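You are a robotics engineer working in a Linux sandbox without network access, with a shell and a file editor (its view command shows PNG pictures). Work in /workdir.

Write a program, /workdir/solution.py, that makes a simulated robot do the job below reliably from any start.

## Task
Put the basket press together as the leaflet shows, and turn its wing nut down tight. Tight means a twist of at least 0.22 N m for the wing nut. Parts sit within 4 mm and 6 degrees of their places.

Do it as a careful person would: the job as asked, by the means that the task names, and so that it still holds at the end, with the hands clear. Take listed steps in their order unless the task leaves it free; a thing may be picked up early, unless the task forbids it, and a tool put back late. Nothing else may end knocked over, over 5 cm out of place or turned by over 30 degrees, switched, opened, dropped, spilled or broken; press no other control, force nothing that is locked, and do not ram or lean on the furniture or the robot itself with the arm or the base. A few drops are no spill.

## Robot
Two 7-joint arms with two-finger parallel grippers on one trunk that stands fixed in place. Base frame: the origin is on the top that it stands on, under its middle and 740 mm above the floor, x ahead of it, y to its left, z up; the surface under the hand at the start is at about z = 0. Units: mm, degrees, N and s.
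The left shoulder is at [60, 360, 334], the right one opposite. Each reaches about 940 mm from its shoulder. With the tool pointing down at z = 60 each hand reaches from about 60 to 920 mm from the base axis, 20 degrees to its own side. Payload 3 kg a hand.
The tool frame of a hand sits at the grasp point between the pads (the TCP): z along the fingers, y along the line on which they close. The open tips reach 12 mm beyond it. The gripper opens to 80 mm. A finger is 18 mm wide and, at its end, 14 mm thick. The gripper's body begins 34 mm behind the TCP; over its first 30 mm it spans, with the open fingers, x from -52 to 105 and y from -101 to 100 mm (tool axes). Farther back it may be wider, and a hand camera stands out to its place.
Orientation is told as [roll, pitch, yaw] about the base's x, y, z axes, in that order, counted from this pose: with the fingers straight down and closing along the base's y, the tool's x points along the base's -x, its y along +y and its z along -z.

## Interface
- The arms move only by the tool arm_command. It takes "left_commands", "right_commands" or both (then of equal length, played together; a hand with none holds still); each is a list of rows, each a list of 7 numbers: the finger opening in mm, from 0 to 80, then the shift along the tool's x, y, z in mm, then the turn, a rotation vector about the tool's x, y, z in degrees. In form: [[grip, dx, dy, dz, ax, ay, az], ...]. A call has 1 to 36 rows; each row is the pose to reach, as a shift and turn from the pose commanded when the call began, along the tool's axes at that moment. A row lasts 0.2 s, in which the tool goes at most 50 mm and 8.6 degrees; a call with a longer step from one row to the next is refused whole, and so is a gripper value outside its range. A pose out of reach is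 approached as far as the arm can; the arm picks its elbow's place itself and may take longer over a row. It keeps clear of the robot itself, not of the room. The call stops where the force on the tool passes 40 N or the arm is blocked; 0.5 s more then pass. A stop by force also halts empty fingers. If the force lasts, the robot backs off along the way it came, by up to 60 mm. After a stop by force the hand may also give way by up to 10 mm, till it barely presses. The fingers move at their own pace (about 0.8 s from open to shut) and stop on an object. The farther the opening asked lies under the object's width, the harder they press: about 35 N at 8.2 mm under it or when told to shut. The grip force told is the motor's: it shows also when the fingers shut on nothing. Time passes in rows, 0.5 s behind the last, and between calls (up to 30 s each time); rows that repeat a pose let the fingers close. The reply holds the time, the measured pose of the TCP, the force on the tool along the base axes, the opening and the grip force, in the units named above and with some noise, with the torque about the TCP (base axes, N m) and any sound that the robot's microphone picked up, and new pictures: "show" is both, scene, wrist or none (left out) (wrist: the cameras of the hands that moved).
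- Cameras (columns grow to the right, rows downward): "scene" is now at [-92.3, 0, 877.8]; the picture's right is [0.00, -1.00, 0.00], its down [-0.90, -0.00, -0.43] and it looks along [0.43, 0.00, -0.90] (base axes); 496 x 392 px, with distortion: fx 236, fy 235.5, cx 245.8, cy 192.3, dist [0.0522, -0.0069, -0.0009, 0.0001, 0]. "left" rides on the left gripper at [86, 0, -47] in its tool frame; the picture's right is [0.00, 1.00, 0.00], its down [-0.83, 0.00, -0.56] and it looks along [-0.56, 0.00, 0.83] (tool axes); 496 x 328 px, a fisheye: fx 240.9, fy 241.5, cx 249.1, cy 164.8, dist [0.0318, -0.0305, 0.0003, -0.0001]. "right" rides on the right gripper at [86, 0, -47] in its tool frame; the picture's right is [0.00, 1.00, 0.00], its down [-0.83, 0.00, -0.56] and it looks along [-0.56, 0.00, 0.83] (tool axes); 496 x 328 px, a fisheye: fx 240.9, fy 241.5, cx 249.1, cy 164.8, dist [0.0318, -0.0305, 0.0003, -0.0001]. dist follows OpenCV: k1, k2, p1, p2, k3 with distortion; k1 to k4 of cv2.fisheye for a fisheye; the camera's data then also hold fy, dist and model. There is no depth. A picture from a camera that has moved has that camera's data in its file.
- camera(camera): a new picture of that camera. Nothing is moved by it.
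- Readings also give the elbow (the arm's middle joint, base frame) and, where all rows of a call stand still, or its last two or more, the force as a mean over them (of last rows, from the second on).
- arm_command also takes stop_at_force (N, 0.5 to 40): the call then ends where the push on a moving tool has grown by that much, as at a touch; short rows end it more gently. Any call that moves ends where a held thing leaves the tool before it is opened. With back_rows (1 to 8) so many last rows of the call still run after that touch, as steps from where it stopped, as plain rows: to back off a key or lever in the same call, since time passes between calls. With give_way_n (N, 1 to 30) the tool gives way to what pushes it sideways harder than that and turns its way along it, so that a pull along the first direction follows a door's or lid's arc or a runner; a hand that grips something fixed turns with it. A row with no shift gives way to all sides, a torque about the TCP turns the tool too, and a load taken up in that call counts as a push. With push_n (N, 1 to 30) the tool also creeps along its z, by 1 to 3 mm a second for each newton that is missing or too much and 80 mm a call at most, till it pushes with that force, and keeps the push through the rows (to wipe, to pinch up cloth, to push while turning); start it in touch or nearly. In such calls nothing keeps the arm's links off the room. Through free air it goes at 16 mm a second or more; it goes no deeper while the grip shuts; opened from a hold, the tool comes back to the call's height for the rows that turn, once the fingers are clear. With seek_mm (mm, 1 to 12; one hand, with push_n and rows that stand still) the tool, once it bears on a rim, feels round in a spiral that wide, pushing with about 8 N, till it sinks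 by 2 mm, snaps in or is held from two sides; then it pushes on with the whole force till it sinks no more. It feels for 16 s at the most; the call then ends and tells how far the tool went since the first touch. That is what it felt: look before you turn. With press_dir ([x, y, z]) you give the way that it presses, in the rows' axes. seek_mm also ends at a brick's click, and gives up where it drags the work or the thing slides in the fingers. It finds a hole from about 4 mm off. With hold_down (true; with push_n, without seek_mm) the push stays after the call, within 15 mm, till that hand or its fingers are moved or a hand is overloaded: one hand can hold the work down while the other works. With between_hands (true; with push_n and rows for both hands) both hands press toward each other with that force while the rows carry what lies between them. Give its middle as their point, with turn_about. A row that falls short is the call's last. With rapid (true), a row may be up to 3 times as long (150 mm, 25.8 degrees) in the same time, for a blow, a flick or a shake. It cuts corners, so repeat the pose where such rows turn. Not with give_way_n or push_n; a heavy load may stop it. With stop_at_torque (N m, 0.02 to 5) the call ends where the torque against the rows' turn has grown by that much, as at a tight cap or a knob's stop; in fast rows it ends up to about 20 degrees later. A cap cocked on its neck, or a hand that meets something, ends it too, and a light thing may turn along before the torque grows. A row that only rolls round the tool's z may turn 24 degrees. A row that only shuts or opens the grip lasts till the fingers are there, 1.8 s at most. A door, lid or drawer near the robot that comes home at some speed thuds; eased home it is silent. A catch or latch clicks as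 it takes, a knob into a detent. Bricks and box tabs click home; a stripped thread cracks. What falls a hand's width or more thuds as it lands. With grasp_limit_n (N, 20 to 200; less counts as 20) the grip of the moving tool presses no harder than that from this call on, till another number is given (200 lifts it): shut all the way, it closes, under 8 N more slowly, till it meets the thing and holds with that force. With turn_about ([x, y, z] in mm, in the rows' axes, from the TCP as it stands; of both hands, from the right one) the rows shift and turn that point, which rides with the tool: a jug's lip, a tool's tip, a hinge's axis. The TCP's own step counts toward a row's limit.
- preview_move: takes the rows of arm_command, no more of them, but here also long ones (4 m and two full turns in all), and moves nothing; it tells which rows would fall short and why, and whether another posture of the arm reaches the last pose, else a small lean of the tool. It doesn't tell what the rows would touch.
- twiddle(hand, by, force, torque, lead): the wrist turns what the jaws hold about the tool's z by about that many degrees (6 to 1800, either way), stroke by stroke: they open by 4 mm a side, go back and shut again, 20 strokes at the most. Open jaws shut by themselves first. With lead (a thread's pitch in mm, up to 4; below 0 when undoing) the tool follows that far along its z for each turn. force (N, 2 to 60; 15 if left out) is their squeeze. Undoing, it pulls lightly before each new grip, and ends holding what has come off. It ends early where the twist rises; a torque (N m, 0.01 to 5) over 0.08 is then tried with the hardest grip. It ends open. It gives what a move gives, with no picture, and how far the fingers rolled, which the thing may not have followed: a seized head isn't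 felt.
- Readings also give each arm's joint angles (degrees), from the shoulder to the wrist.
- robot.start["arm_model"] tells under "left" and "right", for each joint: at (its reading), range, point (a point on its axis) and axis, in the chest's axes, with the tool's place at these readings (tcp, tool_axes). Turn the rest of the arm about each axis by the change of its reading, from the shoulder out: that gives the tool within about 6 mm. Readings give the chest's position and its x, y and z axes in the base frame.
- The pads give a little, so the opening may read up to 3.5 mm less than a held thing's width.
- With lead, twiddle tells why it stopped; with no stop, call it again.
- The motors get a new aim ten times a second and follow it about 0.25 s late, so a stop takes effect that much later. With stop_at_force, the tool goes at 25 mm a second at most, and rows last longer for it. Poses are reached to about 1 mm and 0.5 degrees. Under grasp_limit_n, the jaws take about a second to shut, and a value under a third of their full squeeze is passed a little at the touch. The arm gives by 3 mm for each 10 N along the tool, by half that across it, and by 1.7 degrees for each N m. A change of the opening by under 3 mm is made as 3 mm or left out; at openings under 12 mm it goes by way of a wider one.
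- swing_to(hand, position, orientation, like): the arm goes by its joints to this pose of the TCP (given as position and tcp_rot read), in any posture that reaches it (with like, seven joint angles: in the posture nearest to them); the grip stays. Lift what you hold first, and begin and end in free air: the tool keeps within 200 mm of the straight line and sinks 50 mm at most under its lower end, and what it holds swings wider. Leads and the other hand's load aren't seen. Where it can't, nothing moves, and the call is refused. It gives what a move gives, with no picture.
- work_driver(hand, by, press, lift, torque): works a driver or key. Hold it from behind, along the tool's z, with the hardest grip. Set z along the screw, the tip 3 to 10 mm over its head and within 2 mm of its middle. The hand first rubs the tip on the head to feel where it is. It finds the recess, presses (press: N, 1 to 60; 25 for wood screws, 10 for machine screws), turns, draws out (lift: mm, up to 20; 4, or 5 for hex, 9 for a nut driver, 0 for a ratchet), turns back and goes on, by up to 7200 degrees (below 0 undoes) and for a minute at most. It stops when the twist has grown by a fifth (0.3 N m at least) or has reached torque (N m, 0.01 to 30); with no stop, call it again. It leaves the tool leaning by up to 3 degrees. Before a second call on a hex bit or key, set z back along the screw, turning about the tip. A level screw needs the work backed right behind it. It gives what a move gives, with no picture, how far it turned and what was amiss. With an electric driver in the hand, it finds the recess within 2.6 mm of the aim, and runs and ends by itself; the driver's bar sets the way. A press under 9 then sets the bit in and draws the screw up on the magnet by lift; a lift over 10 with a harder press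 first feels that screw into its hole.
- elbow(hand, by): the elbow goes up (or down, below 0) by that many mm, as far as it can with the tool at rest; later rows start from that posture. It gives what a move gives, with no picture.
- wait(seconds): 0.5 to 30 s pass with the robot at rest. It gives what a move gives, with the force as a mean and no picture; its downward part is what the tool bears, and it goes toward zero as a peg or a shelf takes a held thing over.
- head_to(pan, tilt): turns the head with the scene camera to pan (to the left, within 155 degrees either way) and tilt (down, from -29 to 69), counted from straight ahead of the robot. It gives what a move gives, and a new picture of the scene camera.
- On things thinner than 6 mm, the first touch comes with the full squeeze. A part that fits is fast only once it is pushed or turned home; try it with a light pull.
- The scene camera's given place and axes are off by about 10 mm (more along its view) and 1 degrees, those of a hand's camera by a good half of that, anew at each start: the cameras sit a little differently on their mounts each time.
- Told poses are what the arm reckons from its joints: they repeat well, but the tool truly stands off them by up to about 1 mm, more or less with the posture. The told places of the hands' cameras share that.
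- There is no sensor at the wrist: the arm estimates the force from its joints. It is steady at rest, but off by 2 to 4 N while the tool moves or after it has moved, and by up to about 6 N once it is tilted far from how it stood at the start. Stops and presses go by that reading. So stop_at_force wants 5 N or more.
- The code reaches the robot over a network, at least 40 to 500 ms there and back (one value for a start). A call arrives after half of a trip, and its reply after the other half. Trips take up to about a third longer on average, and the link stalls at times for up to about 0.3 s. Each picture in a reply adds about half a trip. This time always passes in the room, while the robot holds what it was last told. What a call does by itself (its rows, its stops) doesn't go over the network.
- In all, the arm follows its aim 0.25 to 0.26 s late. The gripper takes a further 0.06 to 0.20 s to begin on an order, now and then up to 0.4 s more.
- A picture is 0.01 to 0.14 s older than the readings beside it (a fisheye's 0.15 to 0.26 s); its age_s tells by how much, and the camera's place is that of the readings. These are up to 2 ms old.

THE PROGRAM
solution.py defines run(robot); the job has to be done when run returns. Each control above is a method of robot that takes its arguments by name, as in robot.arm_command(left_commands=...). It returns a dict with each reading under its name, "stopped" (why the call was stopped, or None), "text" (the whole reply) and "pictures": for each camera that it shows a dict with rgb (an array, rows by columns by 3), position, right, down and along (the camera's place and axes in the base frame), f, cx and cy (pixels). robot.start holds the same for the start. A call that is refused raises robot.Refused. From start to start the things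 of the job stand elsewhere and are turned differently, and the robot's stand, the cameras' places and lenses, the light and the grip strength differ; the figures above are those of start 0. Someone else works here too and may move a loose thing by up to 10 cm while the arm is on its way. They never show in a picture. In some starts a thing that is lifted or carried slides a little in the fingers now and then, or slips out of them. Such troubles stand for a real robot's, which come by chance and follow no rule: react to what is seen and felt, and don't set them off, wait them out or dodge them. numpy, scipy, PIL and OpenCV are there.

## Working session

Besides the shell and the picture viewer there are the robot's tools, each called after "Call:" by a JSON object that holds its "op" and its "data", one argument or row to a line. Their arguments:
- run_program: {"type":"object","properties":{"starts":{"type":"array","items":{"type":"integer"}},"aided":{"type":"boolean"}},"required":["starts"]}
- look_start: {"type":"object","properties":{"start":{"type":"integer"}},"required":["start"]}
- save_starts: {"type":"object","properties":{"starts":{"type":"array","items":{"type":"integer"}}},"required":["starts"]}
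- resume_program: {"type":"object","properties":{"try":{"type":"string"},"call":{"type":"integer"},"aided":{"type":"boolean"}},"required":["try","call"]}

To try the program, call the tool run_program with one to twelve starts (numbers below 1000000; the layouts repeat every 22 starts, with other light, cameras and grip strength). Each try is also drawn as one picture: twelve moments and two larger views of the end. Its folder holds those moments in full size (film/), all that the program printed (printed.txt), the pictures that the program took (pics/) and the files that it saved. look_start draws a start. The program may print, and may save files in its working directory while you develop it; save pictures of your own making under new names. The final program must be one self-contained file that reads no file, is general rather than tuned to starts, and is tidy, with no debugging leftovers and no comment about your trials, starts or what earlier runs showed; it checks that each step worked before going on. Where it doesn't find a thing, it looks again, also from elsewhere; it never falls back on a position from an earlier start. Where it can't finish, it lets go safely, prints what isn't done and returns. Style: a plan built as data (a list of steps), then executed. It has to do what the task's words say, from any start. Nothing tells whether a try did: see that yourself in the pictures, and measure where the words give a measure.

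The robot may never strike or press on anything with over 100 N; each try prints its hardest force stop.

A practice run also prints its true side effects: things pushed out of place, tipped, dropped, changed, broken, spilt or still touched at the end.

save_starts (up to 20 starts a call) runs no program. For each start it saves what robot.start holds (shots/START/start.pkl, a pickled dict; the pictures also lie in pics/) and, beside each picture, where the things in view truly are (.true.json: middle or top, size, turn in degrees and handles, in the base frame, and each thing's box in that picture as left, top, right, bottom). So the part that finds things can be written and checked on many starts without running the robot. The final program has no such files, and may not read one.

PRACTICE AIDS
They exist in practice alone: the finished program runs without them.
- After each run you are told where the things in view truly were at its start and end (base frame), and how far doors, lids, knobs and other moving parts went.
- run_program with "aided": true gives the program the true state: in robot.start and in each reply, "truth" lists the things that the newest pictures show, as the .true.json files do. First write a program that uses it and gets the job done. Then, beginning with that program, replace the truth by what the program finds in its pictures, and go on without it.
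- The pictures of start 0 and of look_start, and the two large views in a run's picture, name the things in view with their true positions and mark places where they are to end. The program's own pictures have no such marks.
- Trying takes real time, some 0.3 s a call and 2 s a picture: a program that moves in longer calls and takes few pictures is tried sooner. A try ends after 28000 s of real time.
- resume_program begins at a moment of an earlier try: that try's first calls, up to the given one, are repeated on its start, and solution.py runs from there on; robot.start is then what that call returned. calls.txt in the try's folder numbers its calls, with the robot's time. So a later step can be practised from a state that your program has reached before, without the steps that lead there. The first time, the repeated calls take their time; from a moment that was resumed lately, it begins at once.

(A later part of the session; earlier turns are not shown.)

```bash
cd /workdir && cat src/20_body.py src/30_vision.py
```

```text
# ---------------------------------------------------------------- the robot's body

# The left arm is the mirror image of the right one. Joints and links are given for the right arm stretched
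# upward, from its shoulder: a joint as its axis (1 is y, 2 is z) and its offset from the joint before it.
SHOULDER = np.array([60.0, -360.0, 334.0])
JOINTS = [(2, (0, 0, 0)), (1, (0, 0, 0)), (2, (0, 0, 316)), (1, (82.5, 0, 0)), (2, (-82.5, 0, 384)),
          (1, (0, 0, 0)), (2, (-88, 0, 207))]
JOINT_RANGE = np.array([(-164, 164), (-99, 99), (-164, 164), (6, 174), (-164, 164), (-33, 179), (-209, 119)])
MIRROR = {"right": np.eye(4), "left": np.diag([1.0, -1, 1, 1])}
OTHER = {"left": "right", "right": "left"}
# Balls that cover the arm: link, middle in that link's frame, radius. The last link's frame is the tool's.
BALLS = np.array(
    [(0, 0, -72, 0, 57), (0, 0, -25, -30, 60), (1, 0, 72, 0, 57), (1, 0, 25, 50, 60), (1, 0, 0, 120, 60),
     (1, 0, 0, 170, 60), (2, 0, 0, -100, 60), (2, 15, 10, -55, 55), (2, 82, 58, 0, 55), (3, 0, -58, 0, 55),
     (3, 0, 0, 0, 55), (3, -70, -10, 55, 55), (3, -82, 0, 100, 58), (4, 0, 0, -220, 58), (4, 0, 45, -175, 48),
     (4, 0, 80, -125, 36), (4, 0, 90, -70, 36), (4, 0, 75, 0, 54), (5, 0, 0, 0, 50), (5, -85, 0, 15, 48),
     (5, -85, 0, -35, 50), (6, 0, 0, -140, 48), (6, 38, -50, -128, 28), (6, -38, 0, -60, 26),
     (6, 55, 0, -82, 14), (6, 93, 0, -60, 20), (6, 0, -42, -12, 26), (6, 0, 42, -12, 26), (6, 0, 0, -10, 24)]
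    + [(6, 0, y, z, 34) for y in (-75, -25, 25, 75) for z in (-58, -90)], float)
BALL_LINK, BALL_RADIUS = BALLS[:, 0].astype(int), BALLS[:, 4]
COLUMN = Shape([Tube(0, 72, 0, 40), Tube(0, 58, 40, 334), box(-160, 0, -95, 95, 0, 100)])
MAST = Shape([Tube(0, 70, 0, 150), Tube(0, 35, 150, 900)])
TRUNK = [(COLUMN, shift(60, -360)), (COLUMN, shift(60, 360)), (MAST, np.eye(4))]
CAMERA_MOUNT = frame((86.5, 0, -47.3), np.array([(0, 1, 0), (-0.8274, 0, -0.5616), (-0.5616, 0, 0.8274)]).T)


def spin(axis, degrees):
    """Rotation matrices about y (axis 1) or z (axis 2), for an array of angles."""
    a = np.radians(degrees)
    i, j = (2, 0) if axis == 1 else (0, 1)
    out = np.zeros(np.shape(a) + (3, 3))
    out[..., axis, axis] = 1
    out[..., i, i] = out[..., j, j] = np.cos(a)
    out[..., j, i], out[..., i, j] = np.sin(a), -np.sin(a)
    return out


def link_poses(hand, postures):
    """The poses of the seven links, for each row of joint angles."""
    pose, links = frame(SHOULDER), []
    for (axis, offset), angles in zip(JOINTS, np.atleast_2d(postures).T):
        joint = np.tile(frame(offset), (len(angles), 1, 1))
        joint[:, :3, :3] = spin(axis, angles)
        pose = pose @ joint
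        links.append(pose)
    return MIRROR[hand] @ np.stack(links, axis=1) @ MIRROR[hand]


def arm_balls(hand, postures):
    links = link_poses(hand, postures)[:, BALL_LINK]
    return np.einsum("pbij,bj->pbi", links[..., :3, :3], BALLS[:, 1:4] @ MIRROR[hand][:3, :3]) + links[..., :3, 3]


def postures_for(hand, pose):
    """All postures that give the tool this pose, with the last joint taken in small steps."""
    pose = MIRROR[hand] @ pose @ MIRROR[hand]
    q7 = np.tile(np.arange(*JOINT_RANGE[6], 1.5), 2)
    branch = np.repeat([1, -1], len(q7) // 2)
    link6 = pose[:3, :3] @ spin(2, -q7)
    wrist = pose[:3, 3] - link6 @ JOINTS[6][1] - SHOULDER
    upper, fore = np.add(JOINTS[2][1], JOINTS[3][1]), np.array(JOINTS[4][1])
    straight = angle_between(unit(upper), unit(fore))
    with np.errstate(invalid="ignore"):
        bend = (norm(wrist) ** 2 - upper @ upper - fore @ fore) / (2 * norm(upper) * norm(fore))
        q4 = straight + np.degrees(np.arccos(bend))
        in4, in6 = spin(1, -q4) @ upper + fore, np.einsum("pij,pi->pj", link6, wrist)
        q6 = np.degrees(branch * np.arccos(in4[:, 2] / np.hypot(in6[:, 0], in6[:, 2]))
                        - np.arctan2(in6[:, 0], in6[:, 2]))
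    in5 = np.einsum("pij,pj->pi", spin(1, q6), in6)
    q5 = np.degrees(np.arctan2(0, in4[:, 0]) - np.arctan2(in5[:, 1], in5[:, 0]))
    link3 = link6 @ spin(1, -q6) @ spin(2, -q5) @ spin(1, -q4)
    q1 = np.degrees(np.arctan2(link3[:, 1, 2], link3[:, 0, 2]))
    q2 = np.degrees(np.arccos(np.clip(link3[:, 2, 2], -1, 1)))
    q3 = np.degrees(np.arctan2(link3[:, 2, 1], -link3[:, 2, 0]))
    found = np.r_[np.c_[q1, q2, q3, q4, q5, q6, q7], np.c_[q1 + 180, -q2, q3 + 180, q4, q5, q6, q7]]
    found[:, :6] = (found[:, :6] + 180) % 360 - 180
    return found[((found > JOINT_RANGE[:, 0]) & (found < JOINT_RANGE[:, 1])).all(1)]


def grid(xs, ys, zs):
    return np.stack(np.meshgrid(xs, ys, zs), axis=-1).reshape(-1, 3).astype(float)


HAND_BODY = np.vstack(
    [grid(np.linspace(-18, 18, 7), np.linspace(-100, 100, 33), [-34]),
     grid([-22, 22], np.linspace(-102, 102, 27), [-44]), grid([-28, 28], np.linspace(-102, 102, 15), [-62, -90]),
     grid([-52, -44, -36, -28], np.linspace(-17, 17, 5), [-42]), grid([-52], [-17, 0, 17], [-60, -78]),
     placed(CAMERA_MOUNT, grid([-13, 0, 13], [-13, 0, 13], [0, -13, -27])),
     line((25, 0, -88), (85, 0, -64), 10)[:, :3]])


def finger_points(opening):
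    half = np.vstack([grid([-9, 0, 9], [0, 7, 14], [-4, 4, 12]), grid([-10, 0, 10], [12, 20], [-10]),
                      grid([-10, 0, 10], [18, 26], [-17, -27])]) + (0, opening / 2, 0)
    return np.vstack([half, half * (1, -1, 1)])


def fingers(opening):
    """The fingers as the hand's camera sees them; the edges are those of the black pads."""
    solids, edges = [box(-20, 20, -103, 103, -90, -33)], []
    for side in (-1, 1):
        def y(depth):
            return side * (opening / 2 + depth)
        solids += [box(-9, 9, *sorted((y(0), y(15))), -5.5, 11.5), box(-10, 10, *sorted((y(8), y(27))), -34, -5.5)]
        edges += [line((8.75, y(9.5), -4), (8.75, y(9.5), 10.5), 12), line((8.75, y(1), 10.8), (8.75, y(9), 10.8), 8),
                  line((-8.75, y(1), -4.2), (-8.75, y(7), -4.2), 6)]
    return Shape(solids, edges)
# ---------------------------------------------------------------- seeing

SIGHT_STEPS = np.r_[1, 2, 3.5, np.arange(5, 60, 2.5), np.arange(60, 200, 5.0)]
WOOD_RATIOS = np.float32([0.25, 0.38])  # log(red / green) and log(green / blue)


def sample(image, pixels, method=cv2.INTER_LINEAR):
    """The image's values at a two-dimensional array of pixel positions."""
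    return cv2.remap(image, pixels.astype(np.float32), None, method)


def told_eye(picture):
    axes = Rotation.from_matrix(np.c_[picture["right"], picture["down"], picture["along"]]).as_matrix()
    return frame(picture["position"], axes)


def all_round(support, pixels):
    """The mean support of an outline's samples, in which its weakest quarter counts most."""
    way = pixels - pixels.mean(0)
    quarters = np.array_split(np.argsort(np.arctan2(way[:, 1], way[:, 0])), min(4, len(way)))
    return 0.6 * support.mean(0) + 0.4 * np.min([support[quarter].mean(0) for quarter in quarters], axis=0)


class View:
    """A picture from a hand's fisheye camera, with the poses of that camera (eye) and of the tool."""

    def __init__(self, picture, told_mount, mount, opening):
        self.lens, self.rgb, self.opening = picture, picture["rgb"], opening
        self.tool = told_eye(picture) @ inverse(told_mount)
        self.eye, self.own = self.tool @ mount, [(fingers(opening), self.tool)]
        self.smooth = cv2.GaussianBlur(self.rgb.astype(np.float32), (0, 0), 0.7)
        rows, columns = np.indices(self.rgb.shape[:2])
        self.valid = np.hypot(columns - picture["cx"], rows - picture["cy"]) < 1.08 * picture["f"]
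        self.valid[:3] = self.valid[-3:] = self.valid[:, :3] = self.valid[:, -3:] = False
        # Edge strength (0 to 1) and twice the edge's direction, as a vector for each pixel.
        level = np.log(self.smooth + 25)
        gx, gy = (cv2.Scharr(level, cv2.CV_32F, *order) / 32 for order in ((1, 0), (0, 1)))
        field = np.dstack([(gx * gx - gy * gy).sum(2), 2 * (gx * gy).sum(2)])
        self.field = field * (self.valid / ((gx * gx + gy * gy).sum(2) + 0.04 ** 2))[..., None]
        # Hue and saturation, freed of the camera's colour cast by way of the wood that fills most of any picture.
        ratios = -np.diff(np.log(self.smooth + 8), axis=2)
        wood = self.valid & (norm(ratios - WOOD_RATIOS) < 0.2)
        ratios += WOOD_RATIOS - np.median(np.vstack([ratios[wood], WOOD_RATIOS]), axis=0)
        self.hue, self.saturation = np.degrees(np.arctan2(ratios[..., 1], ratios[..., 0])), norm(ratios)

    def tinted(self, tint):
        """1 where the picture has this tint, 0 elsewhere."""
        low, high, pale, deep = tint or (-999, 999, -9, 9)
        inside = np.minimum(np.minimum(self.hue - low, high - self.hue) / 4,
                            np.minimum(self.saturation - pale, deep - self.saturation) / 0.1)
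        return (0.5 + inside).clip(0, 1) * self.valid

    def project(self, points, eye=None):
        eye = self.eye if eye is None else eye
        local = (points - eye[:3, 3]) @ eye[:3, :3]
        off_axis, k = np.hypot(local[..., 0], local[..., 1]) + 1e-9, self.lens["dist"]
        t = np.arctan2(off_axis, local[..., 2]).clip(max=1.5)
        bend = np.polyval([k[3], k[2], k[1], k[0], 1], t * t)
        scale = (t * bend / off_axis)[..., None] * (self.lens["f"], self.lens["fy"])
        return local[..., :2] * scale + (self.lens["cx"], self.lens["cy"])

    def shows(self, points):
        u, v = np.rint(self.project(points)).astype(int).T
        return self.valid[v.clip(0, self.valid.shape[0] - 1), u.clip(0, self.valid.shape[1] - 1)]

    def hidden(self, points, things):
        way = self.eye[:3, 3] - points
        steps = np.minimum(SIGHT_STEPS, norm(way)[:, None])
        sight = points[:, None] + unit(way)[:, None] * steps[..., None]
        return distance_to(things, sight, 1.0).min(1) < -0.15

    def in_sight(self, points, others=()):
        return self.shows(points) & ~self.hidden(points, list(others) + self.own)

    def edges_of(self, shape, pose, others=()):
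        """The shape's edge samples that this view shows, and how many it would show with nothing in the way."""
        edges = shape.outline(placed(inverse(pose), [self.eye[:3, 3]])[0])
        edges = edges[~self.hidden(placed(pose, edges[:, :3]), [(shape, pose)])]
        edges = edges[np.unique(self.project(placed(pose, edges[:, :3])) // 2, axis=0, return_index=True)[1]]
        return edges[self.in_sight(placed(pose, edges[:, :3]), others)], len(edges)

    def draw(self, edges, poses):
        """Where edge samples fall in the picture, and their normals there."""
        pixels = self.project(placed(poses, edges[:, :3]))
        along = unit(self.project(placed(poses, edges[:, :3] + 0.2 * edges[:, 3:])) - pixels)
        return pixels, along[..., ::-1] * (-1, 1)

    def support(self, edges, poses, blur=0.0):
        """For each pose, how well the picture shows an edge of the right direction at each sample."""
        pixels, normals = self.draw(edges, poses)
        seen = sample(cv2.GaussianBlur(self.field, (0, 0), blur) if blur else self.field, pixels)
        nx, ny = normals[..., 0], normals[..., 1]
        return seen[..., 0] * (nx * nx - ny * ny) + seen[..., 1] * 2 * nx * ny

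    def match(self, edges, pose, reach):
        """Pairs edge samples with the picture's edges: the points, the edges' pixels, normals and weights."""
        pixels, normals = self.draw(edges, pose)
        offsets = np.arange(-reach - 1, reach + 1.01, 0.25)
        across = sample(self.smooth, pixels[:, None] + normals[:, None] * offsets[:, None], cv2.INTER_CUBIC)
        slope = norm(across[:, 4:] - across[:, :-4]) / (across.mean((1, 2)) + 25)[:, None]
        before, here, after, offsets = slope[:, :-2], slope[:, 1:-1], slope[:, 2:], offsets[3:-3]
        strength = here ** 2 / (here ** 2 + 0.06 ** 2) * ((here >= before) & (here > after))
        best = np.arange(len(edges)), (strength * np.sqrt(here) * np.exp(-(offsets / reach) ** 2)).argmax(1)
        fine = (after - before)[best] / (2 * (2 * here - before - after)[best] + 1e-6)
        found = pixels + normals * (offsets[best[1]] + 0.25 * fine.clip(-1, 1))[:, None]
        return edges[:, :3], found, normals, strength[best]

    def misfit(self, match, pose, eye=None):
        points, found, normals, _ = match
        return ((self.project(placed(pose, points), eye) - found) * normals).sum(1)


def least_misfit(misfit, weights, values, spread, tolerance):
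    """Robust Gauss-Newton steps on values that are expected within spread of zero."""
    for _ in range(3):
        errors = misfit(values)
        slopes = np.stack([misfit(values + 0.01 * step) - errors for step in np.eye(len(values))], axis=1) / 0.01
        weighted = slopes.T * (weights / (1 + (errors / tolerance) ** 2))
        values = values - np.linalg.solve(weighted @ slopes + np.diag(spread ** -2.0),
                                          weighted @ errors + values / spread ** 2)
    return values


def edges_in(shape, pose, views, others):
    """The views that show the shape with the edges that they show, and the count to measure support by."""
    seen = [(view, *view.edges_of(shape, pose, others)) for view in views]
    count = max(sum(len(edges) for _, edges, _ in seen), 0.4 * max(whole for _, _, whole in seen))
    return [(view, edges) for view, edges, _ in seen if len(edges)], count


def tint_share(shape, poses, views, others):
    """For each of some poses near the first, the share of the shape that has its tint in the views."""
    total, count = np.zeros(len(poses)), 1e-9
    for view in views:
        core = shape.core[view.in_sight(placed(poses[0], shape.core), others)]
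        if len(core):
            total += sample(view.tinted(shape.tint), view.project(placed(poses, core))).sum(1)
            count += len(core)
    return total / count


def likeness(shape, pose, views, others=()):
    """Near 1 where the views show the shape at this pose, near 0 where they don't."""
    seen, count = edges_in(shape, pose, views, others)
    support = sum(len(edges) * all_round(view.support(edges, pose[None])[0], view.draw(edges, pose)[0])
                  for view, edges in seen) / count
    return float(support * min(1, tint_share(shape, pose[None], views, others)[0] / 0.6))


def track(shape, guess, spread, views, others=(), rounds=4, pivot=None):
    """The shape's pose and likeness, within about spread (shift and turn, in a pivot's or its own axes) of a guess."""
    spread, six, random = np.asarray(spread, float), np.zeros(6), np.random.default_rng(0)
    pivot = guess if pivot is None else pivot
    offset = inverse(pivot) @ guess

    def pose_at(values):
        return pivot @ step_of(values) @ offset
    for k in range(rounds):
        trials = six + np.r_[np.zeros((1, 6)), random.normal(size=(400, 6))] * spread * 0.6 ** k
        poses = pose_at(trials)
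        seen, count = edges_in(shape, poses[0], views, others)
        support = sum(view.support(edges, poses, 2.0 * 0.6 ** k).sum(1) for view, edges in seen) / count
        support += 0.5 * tint_share(shape, poses, views, others)
        six = trials[np.argmax(support - 0.001 * ((trials / spread) ** 2).sum(1))]
    seen, _ = edges_in(shape, pose_at(six), views, others)
    for reach in (3, 2, 1.5) if seen else ():
        matches = [(view, view.match(edges, pose_at(six), reach)) for view, edges in seen]
        six = least_misfit(lambda values: np.concatenate([v.misfit(match, pose_at(values)) for v, match in matches]),
                           np.concatenate([match[3] for _, match in matches]), six, spread, reach / 3)
    return pose_at(six), likeness(shape, pose_at(six), views, others)


class Chart:
    """A view's edge field as a camera at the same place would have it when looking straight down."""

    SIZE, FOCUS = 900, 250.0

    def __init__(self, view, shape):
        self.view, self.shape, self.eye = view, shape, view.eye[:3, 3]
        slopes = (np.indices((self.SIZE, self.SIZE)) - self.SIZE / 2) / self.FOCUS
        pixels = view.project(self.eye + 300 * np.dstack([slopes[0], slopes[1], -np.ones_like(slopes[0])]))
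        field = sample(cv2.GaussianBlur(view.field, (0, 0), 1.0), pixels).view(np.complex64)[..., 0]
        normal = np.sqrt(field)
        gx, gy = ((step[..., 0] * normal.real + step[..., 1] * normal.imag) for step in np.gradient(pixels, axis=(0, 1)))
        self.field = ((gx + 1j * gy) ** 2 / (gx * gx + gy * gy + 1e-12) * abs(field)).astype(np.complex64)
        self.field[[0, -1]] = self.field[:, [0, -1]] = 0
        self.tinted = sample(view.tinted(shape.tint), pixels)

    def values(self, image, points, xs, ys):
        """The image's values at each point (given from the eye), for each shift of a grid."""
        i, j = (np.rint((points[:, [k]] + places) * self.FOCUS / -points[:, 2:] + self.SIZE / 2)
                .astype(int).clip(0, self.SIZE - 1) for k, places in enumerate((xs, ys)))
        return image[i[:, :, None], j[:, None, :]]

    def support(self, rest, xs, ys):
        """The support for the shape in a resting pose at each place of a small grid, and this view's weight."""
        rest, xs, ys = shift(xs.mean(), ys.mean()) @ rest, xs - xs.mean(), ys - ys.mean()
        edges, whole = self.view.edges_of(self.shape, rest)
        if len(edges) < 0.3 * whole:
            return 0.0, 0.0
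        weight, edges = len(edges) / whole, edges[::1 + len(edges) // 70]
        points, tangents = placed(rest, edges[:, :3]) - self.eye, edges[:, 3:] @ rest[:3, :3].T
        along = unit(tangents[:, :2] - points[:, :2] * (tangents[:, 2:] / points[:, 2:]))
        facing = (-(along[:, 0] - 1j * along[:, 1]) ** 2).astype(np.complex64)
        # Less the mean direction, so that wood grain supports nothing.
        support = ((facing - facing.mean())[:, None, None] * self.values(self.field, points, xs, ys)).real
        support = all_round(support, points[:, :2] / points[:, 2:])
        tint = self.values(self.tinted, placed(rest, self.shape.core) - self.eye, xs, ys).mean(0)
        return (support + 0.3) * tint - 0.3, weight


def overlaps(shape, pose, others):
    return (distance_to(others, placed(pose, shape.core), 5.0) < 1).mean() > 0.1


def best_views(views, point, count=4):
    """The views that show a point from nearest."""
    showing = [view for view in views if view.shows(np.array([point]))[0]]
    return sorted(showing or views, key=lambda view: norm(view.eye[:3, 3] - point))[:count]


def search(shape, rests, area, views, count=8, pitch=3.0, others=()):
    """The likeliest poses of a shape that lies in one of the resting poses somewhere in the area."""
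    charts, tile, found = {view: Chart(view, shape) for view in views}, 30 * pitch, []
    for x in np.arange(area[0], area[1], tile):
        for y in np.arange(area[2], area[3], tile):
            xs, ys = np.arange(x, min(x + tile, area[1]), pitch), np.arange(y, min(y + tile, area[3]), pitch)
            near = best_views(views, (xs.mean(), ys.mean(), 20))
            for rest in rests:
                votes = [charts[view].support(rest, xs, ys) for view in near]
                weight = sum(w for _, w in votes)
                if weight:
                    score = sum(support * w for support, w in votes) / (weight + 0.5)
                    peaks = (score == cv2.dilate(score, np.ones((9, 9)))) & (score > max(-0.12, score.max() - 0.15))
                    found += [(score[i, j], shift(xs[i], ys[j]) @ rest) for i, j in np.argwhere(peaks)]
    best = []
    for _, pose in sorted(found, key=lambda item: -item[0]):
        if sum(norm(pose[:3, 3] - other[:3, 3]) < 25 for other in best) < 2 and not overlaps(shape, pose, others):
            best.append(pose)
        if len(best) == count:
            break
    return best


def sightings(shape, rests, play, area, views, others=(), count=6, guesses=()):
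    """Where the shape may be in the area, as pairs of a pose and its likeness, the likeliest first."""
    guesses = [*guesses, *search(shape, rests, area, views, count, others=others)]
    tracked = [track(shape, guess, play, best_views(views, guess[:3, 3]), others) for guess in guesses]
    found = []
    for pose, score in sorted(tracked, key=lambda pair: -pair[1]):
        if not overlaps(shape, pose, [*others, *((shape, other) for other, _ in found)]):
            found.append((pose, score))
    return found


def fit_mount(mount, views, press=None):
    """The camera's true pose on its hand, from the fingers and, if given, the press in its views."""
    spread = np.array([5, 5, 5, 0.6, 0.6, 0.6, 5, 5, 3, 0.1, 0.1, 3])
    values = np.zeros(12)
    for reach in (5, 4, 3, 2, 1.5):
        matches = []
        for view in views:
            view.eye = view.tool @ mount @ step_of(values[:6])
            matches.append((view, view.match(view.own[0][0].edges, view.tool, reach), view.tool))
            if press is not None:
                pose = press @ step_of(values[6:])
                matches.append((view, view.match(view.edges_of(PRESS, pose)[0][::2], pose, reach), None))

        def misfit(trial):
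            camera = mount @ step_of(trial[:6])
            return np.concatenate([view.misfit(match, press @ step_of(trial[6:]) if pose is None else pose,
                                               view.tool @ camera) for view, match, pose in matches])
        values = least_misfit(misfit, np.concatenate([m[3] for _, m, _ in matches]), values, spread, reach / 3)
    mount = mount @ step_of(values[:6])
    for view in views:
        view.eye = view.tool @ mount
    return mount


def mount_from_fingers(mount, views):
    """The camera's pose on its hand, searched for by where the pads stand in its views."""
    steps = np.arange(-18, 18.1, 1.2)
    shifts = step_of(np.c_[grid(steps, steps, steps), np.zeros((len(steps) ** 3, 3))])
    support = sum(view.support(view.own[0][0].edges, view.tool @ shifts, 1.0).sum(1) for view in views)
    return fit_mount(inverse(shifts[support.argmax()]) @ mount, views)
```

```bash
cd /workdir && cat src/35_parts.py src/40_motion.py
```

```text
# ---------------------------------------------------------------- the parts, and how they can be held

# twins: the turns after which a part looks the same. rests: the ways in which it lies about.
# play: how far its pose may differ from a rest. entry: how far it slides from its guide's mouth to its seat.
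Part = namedtuple("Part", "shape twins rests play entry grips")
# pose: the tool's, seen from the part. final: whether the part may be fitted with this grip, or only be moved.
Grip = namedtuple("Grip", "pose width cost final")


def spun(step, pose=np.eye(4), whole=360):
    return [turn(z=angle) @ pose for angle in range(0, whole, step)]


def flipped(twins):
    return twins + [turn(y=180) @ twin for twin in twins]


def grips(at, width, leans, cost=0.0, final=True):
    """Grips that close along the y axis of a pose. The tool leans about that axis, its camera upward if above 0."""
    return [Grip(at @ turn(y=lean) @ FINGERS_DOWN, width, cost, final) for lean in leans]


ACROSS = turn(z=90)
PARTS = {
    "plate": Part(PLATE, spun(15), [shift(z=22)], (3, 3, 4, 7, 7, 0.1), SPINDLE_TOP - FLOOR_Z,
                  grips(shift(z=15.5), 32, [45]) + grips(shift(z=13), 32, [0], 1)),
    "block": Part(BLOCK, flipped(spun(15)), [shift(z=43)] + spun(15, shift(z=20) @ turn(y=90), 180),
                  (3, 3, 3, 5, 5, 0.1), SPINDLE_TOP - FLOOR_Z - 30,
                  grips(shift(z=32), 38, [0]) + grips(shift(z=15), 38, [45, -45, 75, 90], 0.5)),
    "stave": Part(STAVE, flipped(spun(180)), spun(15, shift(z=52.5), 180), (3, 3, 1, 1, 1, 6), RING_Z - FLOOR_Z,
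                  grips(shift(z=42), 9, [0]) + grips(shift(z=42.5), 9, [25, -25, 45], 1)),
    "hoop": Part(HOOP, spun(15), [shift(z=15)], (3, 3, 4, 4, 4, 0.1), 11,
                 grips(shift(y=51, z=10), 16, [0]) + grips(shift(y=-51, z=10), 16, [0])),
    "collar": Part(COLLAR, flipped(spun(15)), [shift(z=12)], (2, 2, 4, 15, 15, 0.1), SPINDLE_TOP - FLOOR_Z - 100,
                   grips(shift(z=9), 32, [0]) + grips(shift(z=12), 32, [25, 45], 2)),
    "nut": Part(NUT, spun(180), spun(30, shift(z=19), 180) + spun(30, shift(z=14) @ turn(x=90)),
                (3, 3, 4, 12, 12, 12), SPINDLE_TOP - FLOOR_Z - 110, grips(shift(z=8) @ ACROSS, 58, [0])),
}
# ---------------------------------------------------------------- moving

EASY_POSTURE = np.array([0, -10, 0, 130, 0, 60, -45])
PARKED = np.array([-35, -20, 0, 125, 0, 75, -45])
Thing = namedtuple("Thing", "shape pose")


def strain(postures):
    """How awkward each posture is."""
    to_limit = np.minimum(postures - JOINT_RANGE[:, 0], JOINT_RANGE[:, 1] - postures)
    return (((postures - EASY_POSTURE) / (90, 70, 60, 90, 70, 90, 150)) ** 2
            + 2 * np.exp(-to_limit / (10, 10, 10, 3, 10, 10, 15))).sum(1)


class Cell:
    """The robot, what it knows of the things round it, and moves that keep clear of them."""

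    def __init__(self, robot):
        self.robot, self.reply = robot, robot.start
        self.things, self.held = {}, {}
        self.grip = {hand: 80.0 for hand in OTHER}
        self.told_mount = {hand: inverse(self.tool(hand)) @ told_eye(robot.start["pictures"][hand]) for hand in OTHER}
        self.mount = dict(self.told_mount)

    def tool(self, hand):
        return tool_pose(self.reply[hand + "_position"], self.reply[hand + "_tcp_rot"])

    def posture(self, hand):
        return np.array(self.reply[hand + "_joint angles"], float)

    def opening(self, hand):
        return self.reply[hand + "_gripper_width"]

    def others(self, *names):
        return [thing for name, thing in self.things.items() if name not in names]

    def look(self, hand):
        picture = self.robot.camera(camera=hand)["pictures"][hand]
        return View(picture, self.told_mount[hand], self.mount[hand], self.opening(hand))

    def move(self, hand, pose=None, grip=None, pace=25.0, rest=1, **options):
        """Goes straight to a pose at pace mm a row and rests there for some rows. Tells why it stopped short."""
        self.grip[hand] = self.grip[hand] if grip is None else float(np.clip(grip, 0, 80))
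        six = np.zeros(6) if pose is None else six_of(inverse(self.tool(hand)) @ pose)
        count = min(36 - rest, max(1, math.ceil(norm(six[:3]) / pace), math.ceil(norm(six[3:]) / 8)))
        rows = [[self.grip[hand], *(six * min(1, k / count)).tolist()] for k in range(1, count + rest + 1)]
        self.reply = self.robot.arm_command(**{hand + "_commands": rows}, **options)
        return self.reply["stopped"]

    def glide(self, hand, pose, pace=20.0):
        """Goes straight to a pose through free air."""
        if self.move(hand, pose, pace=pace):
            raise Trouble(f"the {hand} hand was stopped: {self.reply['stopped']}")

    def in_free_air(self, hand, pose):
        """The pose, or the lowest one above it, at which the hand and its load are well clear of all things."""
        points = [finger_points(self.opening(hand)), HAND_BODY[::3]]
        if hand in self.held:
            points.append(placed(self.held[hand].pose, self.held[hand].shape.surface))
        for rise in range(0, 200, 10):
            if distance_to(self.others(), placed(shift(z=rise) @ pose, np.vstack(points))).min() > 32:
                return shift(z=rise) @ pose
        return pose

    def clearance(self, hand, postures, at_work=False):
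        """For each posture, by how much each bit of the arm is clear. At work the hand may come near things."""
        balls = arm_balls(hand, postures)
        outer, inner = BALL_LINK >= 5, BALL_LINK <= 1
        swept = (BALL_LINK >= 2) & ~(at_work & (BALL_LINK == 6) & (BALLS[:, 3] > -100))
        other = arm_balls(OTHER[hand], PARKED if at_work else self.posture(OTHER[hand]))[0]
        room = np.minimum(distance_to(self.others(), balls[:, swept], 110.0), balls[:, swept, 2])
        own = norm(balls[:, outer, None] - balls[:, None, inner]) - BALL_RADIUS[inner]
        gaps = [room - BALL_RADIUS[swept] - 10,
                own.min(2) - BALL_RADIUS[outer] - 10,
                distance_to(TRUNK, balls[:, BALL_LINK >= 2], 110.0) - BALL_RADIUS[BALL_LINK >= 2] - 10,
                (norm(balls[:, :, None] - other) - BALL_RADIUS).min(2) - BALL_RADIUS - 40]
        if hand in self.held and not at_work:
            shape, pose = self.held[hand]
            load = placed(link_poses(hand, postures)[:, 6] @ pose, shape.surface[::4])
            gaps.append(np.minimum(distance_to(self.others() + TRUNK, load), load[..., 2]) - 10)
        return np.hstack(gaps)

    def choose_posture(self, hand, poses):
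        """The easiest posture for the first of some poses from which the arm can go on to the rest, and its cost."""
        later = cost = None
        for pose in poses[::-1]:
            postures = postures_for(hand, pose)
            own = strain(postures)
            postures, own = postures[own < 12], own[own < 12]
            if not len(postures):
                return None, np.inf
            gap = self.clearance(hand, postures, at_work=True).min(1)
            own += np.where(gap < 0, np.inf, 3 * np.exp(-gap.clip(0) / 10))
            if later is not None:
                own = own + (cost + (norm(postures[:, None] - later) / 50) ** 2).min(1)
            later, cost = postures, own
        return later[cost.argmin()], cost.min() / len(poses)

    def route(self, hand, goal):
        """Postures that lead from the present one to the goal with everything clear."""
        start = self.posture(hand)
        at_ends = self.clearance(hand, np.array([start, goal])) - 3

        def clear(way, margin):
            path = np.vstack([np.linspace(a, b, 2 + int(abs(b - a).max() / 3)) for a, b in zip(way, way[1:])])
            gone = np.r_[0, np.cumsum(norm(np.diff(link_poses(hand, path)[:, 6, :3, 3], axis=0)))][:, None]
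            needed = np.minimum(at_ends[0] + gone / 10, at_ends[1] + (gone[-1] - gone) / 10).clip(max=margin)
            return (self.clearance(hand, path) >= needed).all()

        def raised(posture, height):
            pose = shift(z=height) @ link_poses(hand, posture)[0, 6]
            postures = np.vstack([postures_for(hand, pose), EASY_POSTURE])
            return postures[norm(postures - posture).argmin()]
        ways, random = [[]], np.random.default_rng(0)
        for height in (60, 120, 200):
            ways += [[raised((start + goal) / 2, height)], [raised(start, height)], [raised(goal, height)],
                     [raised(start, height), raised(goal, height)]]
        ways += [[(start + goal + EASY_POSTURE) / 3 + random.normal(size=7) * 20] for _ in range(60)]
        for margin, count in ((15, 13), (3, len(ways))):
            for between in ways[:count]:
                if clear([start, *between, goal], margin):
                    return [*between, goal]
        raise Trouble(f"no clear way for the {hand} arm")

    def travel(self, hand, goal):
        """Brings the arm to a posture."""
        free = self.in_free_air(hand, self.tool(hand))
        if free[2, 3] > self.tool(hand)[2, 3]:
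            self.glide(hand, free)
        for posture in self.route(hand, goal):
            start = self.posture(hand)
            hops = math.ceil((abs(posture - start) / (60, 45, 60, 45, 90, 90, 180)).max() - 0.01)
            for like in np.linspace(start, posture, hops + 1)[1:]:
                pose = link_poses(hand, like)[0, 6]
                try:
                    self.reply = self.robot.swing_to(hand=hand, position=pose[:3, 3].tolist(), like=like.tolist(),
                                                     orientation=orientation_of(pose).tolist())
                except self.robot.Refused as refusal:
                    raise Trouble(f"the {hand} arm may not go on: {refusal}")
                if self.reply["stopped"]:
                    raise Trouble(f"the {hand} arm was stopped: {self.reply['stopped']}")

    def go(self, hand, *poses):
        """Brings the tool to the first of some poses, in a posture that suits all of them."""
        entry = self.in_free_air(hand, poses[0])
        from_above = entry[2, 3] > poses[0][2, 3]
        posture, cost = self.choose_posture(hand, [entry, *poses] if from_above else poses)
        if not np.isfinite(cost):
            raise Trouble(f"the {hand} hand does not reach {poses[0][:3, 3].round()}")
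        self.travel(OTHER[hand], PARKED)
        self.travel(hand, posture)
        if from_above:
            self.glide(hand, poses[0])

    def views_of(self, hand, target, distance, count, lean=25):
        """Pictures of a point from well-spread directions, which lean about so far from straight down."""
        if self.grip[hand] < 80:
            self.move(hand, grip=80)
        angles = [(heading, slant) for heading in range(0, 360, 30) for slant in (-30, -15, 5, 25, 45)]
        tools = np.array([viewpoint(target, distance, *pair) for pair in angles])
        ways = (tools @ CAMERA_MOUNT)[:, :3, 2]
        sight = target - ways[:, None] * np.arange(45, distance, 8)[:, None]
        costs = np.array([strain(postures_for(hand, tool)).min(initial=np.inf) + ((abs(slant) - lean) / 20) ** 2
                          for tool, (_, slant) in zip(tools, angles)])
        costs += 3 * (distance_to(self.others(), sight).min(1) < 5)
        costs[np.minimum(*hand_gaps(self.others(), tools, 80, 40.0)) < 40] = np.inf
        views = []
        while len(views) < count and np.isfinite(costs.min()):
            best = costs.argmin()
            costs[best] = np.inf
            if self.choose_posture(hand, [tools[best]])[1] < 8:
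                self.go(hand, tools[best])
                views.append(self.look(hand))
                costs += 10 * np.exp(-(norm(ways - ways[best]) / 0.45) ** 2)
        if not views:
            raise Trouble(f"the {hand} hand cannot look at {np.round(target)}")
        return views


def hand_gaps(things, tools, opening, limit=15.0):
    """By how much the fingers, and the rest of the hand, are clear of the things and the table at each pose."""
    clouds = placed(tools, finger_points(opening)), placed(tools, HAND_BODY)
    return [np.minimum(distance_to(things, points, limit), points[..., 2]).min(-1) for points in clouds]


def viewpoint(target, distance, heading, lean):
    """The tool pose whose camera looks at the target toward a heading, leaning so far from straight down."""
    axes = turn(z=heading) @ turn(y=34 - lean) @ FINGERS_DOWN
    return shift(*target) @ frame(axes=(axes @ CAMERA_MOUNT)[:3, :3]) @ shift(z=-distance) @ inverse(CAMERA_MOUNT)
```

```bash
cd /workdir && cat src/45_planning.py src/50_job.py
```

```text
# ---------------------------------------------------------------- planning a carry

STAND_OFF, HOVER = 55.0, 10.0
# taken: the twin in which the part is gripped. target: the part's pose at the end.
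Carry = namedtuple("Carry", "cost hand grip taken target")


def wide_of(grip):
    return min(80.0, grip.width + 16)


def loose_of(grip):
    return max(14.0, grip.width + 6)


def lifted(tool):
    return shift(z=22) @ tool @ shift(z=-18)


def least_rise(things, tool, grip, entry):
    """How far above a pose the hand has to stop for want of room, when it comes straight down."""
    rises = np.r_[np.arange(0, 20), np.arange(20, entry + HOVER, 4)]
    fingers_gap, body_gap = hand_gaps(things, np.array([shift(z=rise) @ tool for rise in rises]), loose_of(grip))
    blocked = np.flatnonzero((fingers_gap < 0.5) | (body_gap < 3))
    return np.r_[rises, np.inf][blocked.max(initial=-1) + 1]


def ways_to_take(things, part, pose, grip):
    """Each twin in which the hand has room for this grip: its cost, the tool's poses, and the twin."""
    tools = pose @ np.array(part.twins) @ grip.pose
    from_above = tools[:, 2, 2] < -0.3
    tools, twins = tools[from_above], np.array(part.twins)[from_above]
    sweep = tools[:, None] @ np.array([shift(z=-back) for back in (0, 12, 30, STAND_OFF)])
    fingers_gap, body_gap = (gap.min(1) for gap in hand_gaps(things, sweep, wide_of(grip)))
    return [(3 * math.exp(-body_gap[k] / 6), [tool @ shift(z=-STAND_OFF), tool, lifted(tool)], twins[k])
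            for k, tool in enumerate(tools) if fingers_gap[k] > 0.3 and body_gap[k] > 3]


def ways_to_put(things, targets, grip, entry):
    """Each target to which the hand has room to bring a part: its cost, the tool's poses, and the target."""
    ways = []
    for target in targets:
        tool = target @ grip.pose
        rise = least_rise(things, tool, grip, entry) if tool[2, 2] < 0.1 else np.inf
        if rise <= max(entry - 4, 1):
            ways.append((rise / 10, [shift(z=entry + HOVER) @ tool, shift(z=rise) @ tool], target))
    return ways


def easiest(cell, hand, ways, limit):
    """The cost and the outcome of the way that suits this arm best, if it costs less than the limit."""
    best = (limit, None)
    at_least = [cost + np.mean([strain(postures_for(hand, pose)).min(initial=np.inf) for pose in poses])
                for cost, poses, _ in ways]
    for k in np.argsort(at_least):
        cost, poses, outcome = ways[k]
        if at_least[k] < best[0]:
            best = min(best, (cost + cell.choose_posture(hand, poses)[1], outcome), key=lambda way: way[0])
    return best


def plan_carry(cell, name, part, usable, targets, entry):
    """The easiest way to bring a part to one of the targets with one of the usable grips, or None."""
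    pose, best = cell.things[name].pose, Carry(30.0, None, None, None, None)
    for grip in usable:
        takes = ways_to_take(cell.others(), part, pose, grip)
        puts = ways_to_put(cell.others(name), targets, grip, entry) if takes else []
        for hand in sorted(OTHER, reverse=bool(pose[1, 3] < 0)) if puts else ():
            take_cost, taken = easiest(cell, hand, takes, best.cost - grip.cost)
            if taken is not None:
                put_cost, target = easiest(cell, hand, puts, best.cost - grip.cost - take_cost)
                if target is not None:
                    best = Carry(grip.cost + take_cost + put_cost, hand, grip, taken, target)
    return best if best.hand else None
# ---------------------------------------------------------------- the job

TABLE = (90, 630, -630, 630)
HALVES = {"right": (90, 630, -630, 0), "left": (90, 630, 0, 630)}
LOOKOUTS = {"right": [(230, -200), (440, -200), (440, -360), (440, -520), (230, -520), (230, -360)],
            "left": [(270, 170), (440, 170), (440, 380), (270, 380)]}
STAVES = [f"stave {k + 1}" for k in range(8)]
SEATS = {"plate": [shift(z=FLOOR_Z + 15)], "block": [shift(z=FLOOR_Z + 65)],
         "stave": [slot @ shift(z=FLOOR_Z + 42.5) for slot in SLOTS], "hoop": [shift(z=FLOOR_Z + 81)],
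         "collar": [shift(z=FLOOR_Z + 105)], "nut": spun(15, shift(z=FLOOR_Z + 123.5), 180)}
SEEN, SURE = 0.25, 0.4


def kind_of(name):
    return name.split()[0]


def around(point, reach):
    return point[0] - reach, point[0] + reach, point[1] - reach, point[1] + reach


def hand_for(point):
    return "left" if point[1] > 0 else "right"


class Job(Cell):
    """The steps of the plan."""

    def __init__(self, robot):
        super().__init__(robot)
        self.fitted = {}

    @property
    def press(self):
        return self.things["press"].pose

    def set_press(self, pose):
        self.things["press"] = Thing(PRESS, pose)
        for name, seat in self.fitted.items():
            self.things[name] = Thing(PARTS[kind_of(name)].shape, pose @ seat)

    def find_press(self):
        """Finds the press and the leaflet from high up, and how the cameras truly sit on the hands."""
        self.things["unseen"] = Thing(KEEP_OUT, shift(x=420))
        views = []
        for hand, y in (("left", 40), ("right", -40)):
            new = [self.views_of(hand, (300, y, 0), 430, 1, lean=0)[0]]
            self.go(hand, viewpoint((560, y, 100), 420, 0, 36))
            new.append(self.look(hand))
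            self.mount[hand] = mount_from_fingers(self.mount[hand], new)
            views += new
        for name, shape, rests, area in (
                ("press", PRESS, spun(10, whole=180), (120, 480, -270, 180)),
                ("leaflet", LEAFLET, [turn(z=a) for a in range(-8, 9, 2)], (480, 750, -240, 210))):
            pose, score = sightings(shape, rests, (4, 4, 1, 0.1, 0.1, 2), area, views, count=3)[0]
            self.things[name] = Thing(shape, pose)
        del self.things["unseen"]

    def calibrate(self, hand):
        views = self.views_of(hand, self.press[:3, 3] + (0, 0, 60), 220, 4)
        pose, score = track(PRESS, self.press, (2, 2, 1, 0.1, 0.1, 2), views)
        self.mount[hand] = fit_mount(self.mount[hand], views, pose)
        self.set_press(track(PRESS, pose, (1, 1, 1, 0.1, 0.1, 1), views, rounds=0)[0])

    def survey(self, hand, names):
        views = [self.views_of(hand, (x, y, 20), 280, 1, lean=0)[0] for x, y in LOOKOUTS[hand]]
        area = HALVES[hand]
        if hand == "right":
            for name, shape, rests, play, least in (
                    ("glass", GLASS, [np.eye(4)], (2, 2, 2, 0.1, 0.1, 0.1), 0.45),
                    ("holder", HOLDER, [np.eye(4)], (2, 2, 2, 0.1, 0.1, 0.1), 0.53)):
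                found = sightings(shape, rests, play, (90, 630, -810, -270), views, self.others())
                self.things.update({f"{name} {k}": Thing(shape, pose) for k, (pose, score) in enumerate(found)
                                    if score > least})
        for kind in dict.fromkeys(map(kind_of, names)):
            part, alike = PARTS[kind], [name for name in names if kind_of(name) == kind]
            found = sightings(part.shape, part.rests, part.play, area, views, self.others(), 6 + 2 * len(alike))
            self.things.update({name: Thing(part.shape, pose) for name, (pose, score) in zip(alike, found)
                                if score > SEEN})
        pose, score = sightings(BOARD, [turn(z=a) for a in range(-12, 13, 3)], (4, 4, 0.3, 0.05, 0.05, 2), area, views, count=3)[0]
        self.things[hand + " board"] = Thing(BOARD, pose)
        self.things["beyond the " + hand] = Thing(KEEP_OUT, pose @ turn(z=90 * np.sign(pose[1, 3])) @ shift(x=400))

    def inspect(self, name, guess):
        """Looks closely at where a part is thought to be. Tells whether it is there."""
        part = PARTS[kind_of(name)]
        self.things[name] = Thing(part.shape, guess)
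        views = self.views_of(hand_for(guess[:3, 3]), guess[:3, 3], 135 + part.shape.radius, 2)
        found = sightings(part.shape, part.rests, part.play, around(guess[:2, 3], 15), views, self.others(name), 3, [guess])
        if found and found[0][1] > SURE:
            self.things[name] = Thing(part.shape, found[0][0])
            return True
        del self.things[name]
        return False

    def take(self, name, carry):
        hand, grip, part = carry.hand, carry.grip, PARTS[kind_of(name)]
        pose = self.things[name].pose
        tool = pose @ carry.taken @ grip.pose
        self.go(hand, tool @ shift(z=-STAND_OFF), tool, lifted(tool))
        self.move(hand, grip=wide_of(grip), rest=0)
        pose, score = track(part.shape, pose, (1, 1, 1, 0.3, 0.3, 0.3), [self.look(hand)], self.others(name), 2)
        if score < SEEN:
            raise Trouble(f"the {name} is no longer where it was")
        tool = pose @ carry.taken @ grip.pose
        self.glide(hand, tool @ shift(z=-30))
        if self.move(hand, tool, pace=4, stop_at_force=8):
            self.move(hand, tool @ shift(z=-STAND_OFF))
            raise Trouble(f"something is in the way of the fingers at the {name}")
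        self.move(hand, grip=0, rest=4)
        self.held[hand] = Thing(part.shape, inverse(self.tool(hand)) @ pose @ carry.taken)
        del self.things[name]
        self.move(hand, lifted(self.tool(hand)), pace=6)
        self.check_hold(hand, grip)

    def check_hold(self, hand, grip):
        if not -5 < self.opening(hand) - grip.width < 3:
            raise Trouble("nothing is held as planned")
        view = self.look(hand)
        shape, pose = self.held[hand]
        pose, score = track(shape, view.tool @ pose, (1.5, 0.7, 1.5, 1, 4, 1), [view], self.others(), pivot=view.tool)
        self.held[hand] = Thing(shape, inverse(view.tool) @ pose)
        return view

    def aim(self, name, carry):
        hand, grip, part = carry.hand, carry.grip, PARTS[kind_of(name)]
        seat = inverse(self.press) @ carry.target
        above = shift(z=part.entry + HOVER)
        rise = least_rise(self.others(), carry.target @ grip.pose, grip, part.entry)
        tool = carry.target @ grip.pose
        self.go(hand, self.in_free_air(hand, above @ tool), above @ tool, shift(z=rise) @ tool)
        for _ in range(3):
            view = self.check_hold(hand, grip)
            load = (part.shape, view.tool @ self.held[hand].pose)
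            pose, score = track(PRESS, self.press, (1.5, 1.5, 1, 0.15, 0.15, 0.5), [view], self.others("press") + [load], 2)
            self.set_press(pose)
            tool = self.press @ seat @ inverse(self.held[hand].pose)
            error = six_of(inverse(self.tool(hand)) @ above @ tool)
            self.glide(hand, above @ tool, pace=12)
            if norm(error) < 1.5:
                break
        return seat, tool

    def put(self, name, carry):
        hand, grip, part = carry.hand, carry.grip, PARTS[kind_of(name)]
        seat, tool = self.aim(name, carry)
        rise = least_rise(self.others(), tool, grip, part.entry)
        if self.move(hand, shift(z=max(rise, part.entry - 10)) @ tool, pace=2, stop_at_force=8):
            raise Trouble("blocked")
        if rise < part.entry - 10:
            self.move(hand, shift(z=rise) @ tool, pace=4, stop_at_force=10)
        self.move(hand, grip=loose_of(grip), rest=3)
        del self.held[hand]
        self.move(hand, self.tool(hand) @ shift(z=-STAND_OFF), pace=10)
        self.fitted[name] = seat
        self.set_press(self.press)
        views = [self.look(hand)]
        self.set_press(track(PRESS, self.press, (1.5, 1.5, 1, 0.1, 0.1, 0.5), views, self.others("press"), 2)[0])
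        pose, score = track(part.shape, self.press @ seat, (1, 1, 5, 2, 2, 1), views, self.others(name))
        print("SEATED", name, six_of(inverse(self.press @ seat) @ pose).round(1), round(score, 2))

    def plan_for(self, name):
        part = PARTS[kind_of(name)]
        free = [seat for seat in SEATS[kind_of(name)] if all(norm((seat - other)[:3, 3]) > 5 for other in self.fitted.values())]
        targets = [self.press @ seat @ twin for seat in (free[:1] if kind_of(name) == "stave" else free) for twin in part.twins]
        return plan_carry(self, name, part, [grip for grip in part.grips if grip.final], targets, part.entry)

    def fit(self, name):
        if kind_of(name) != "stave" and not self.inspect(name, self.things[name].pose):
            raise Trouble("not found")
        carry = self.plan_for(name)
        self.take(name, carry)
        self.put(name, carry)
```

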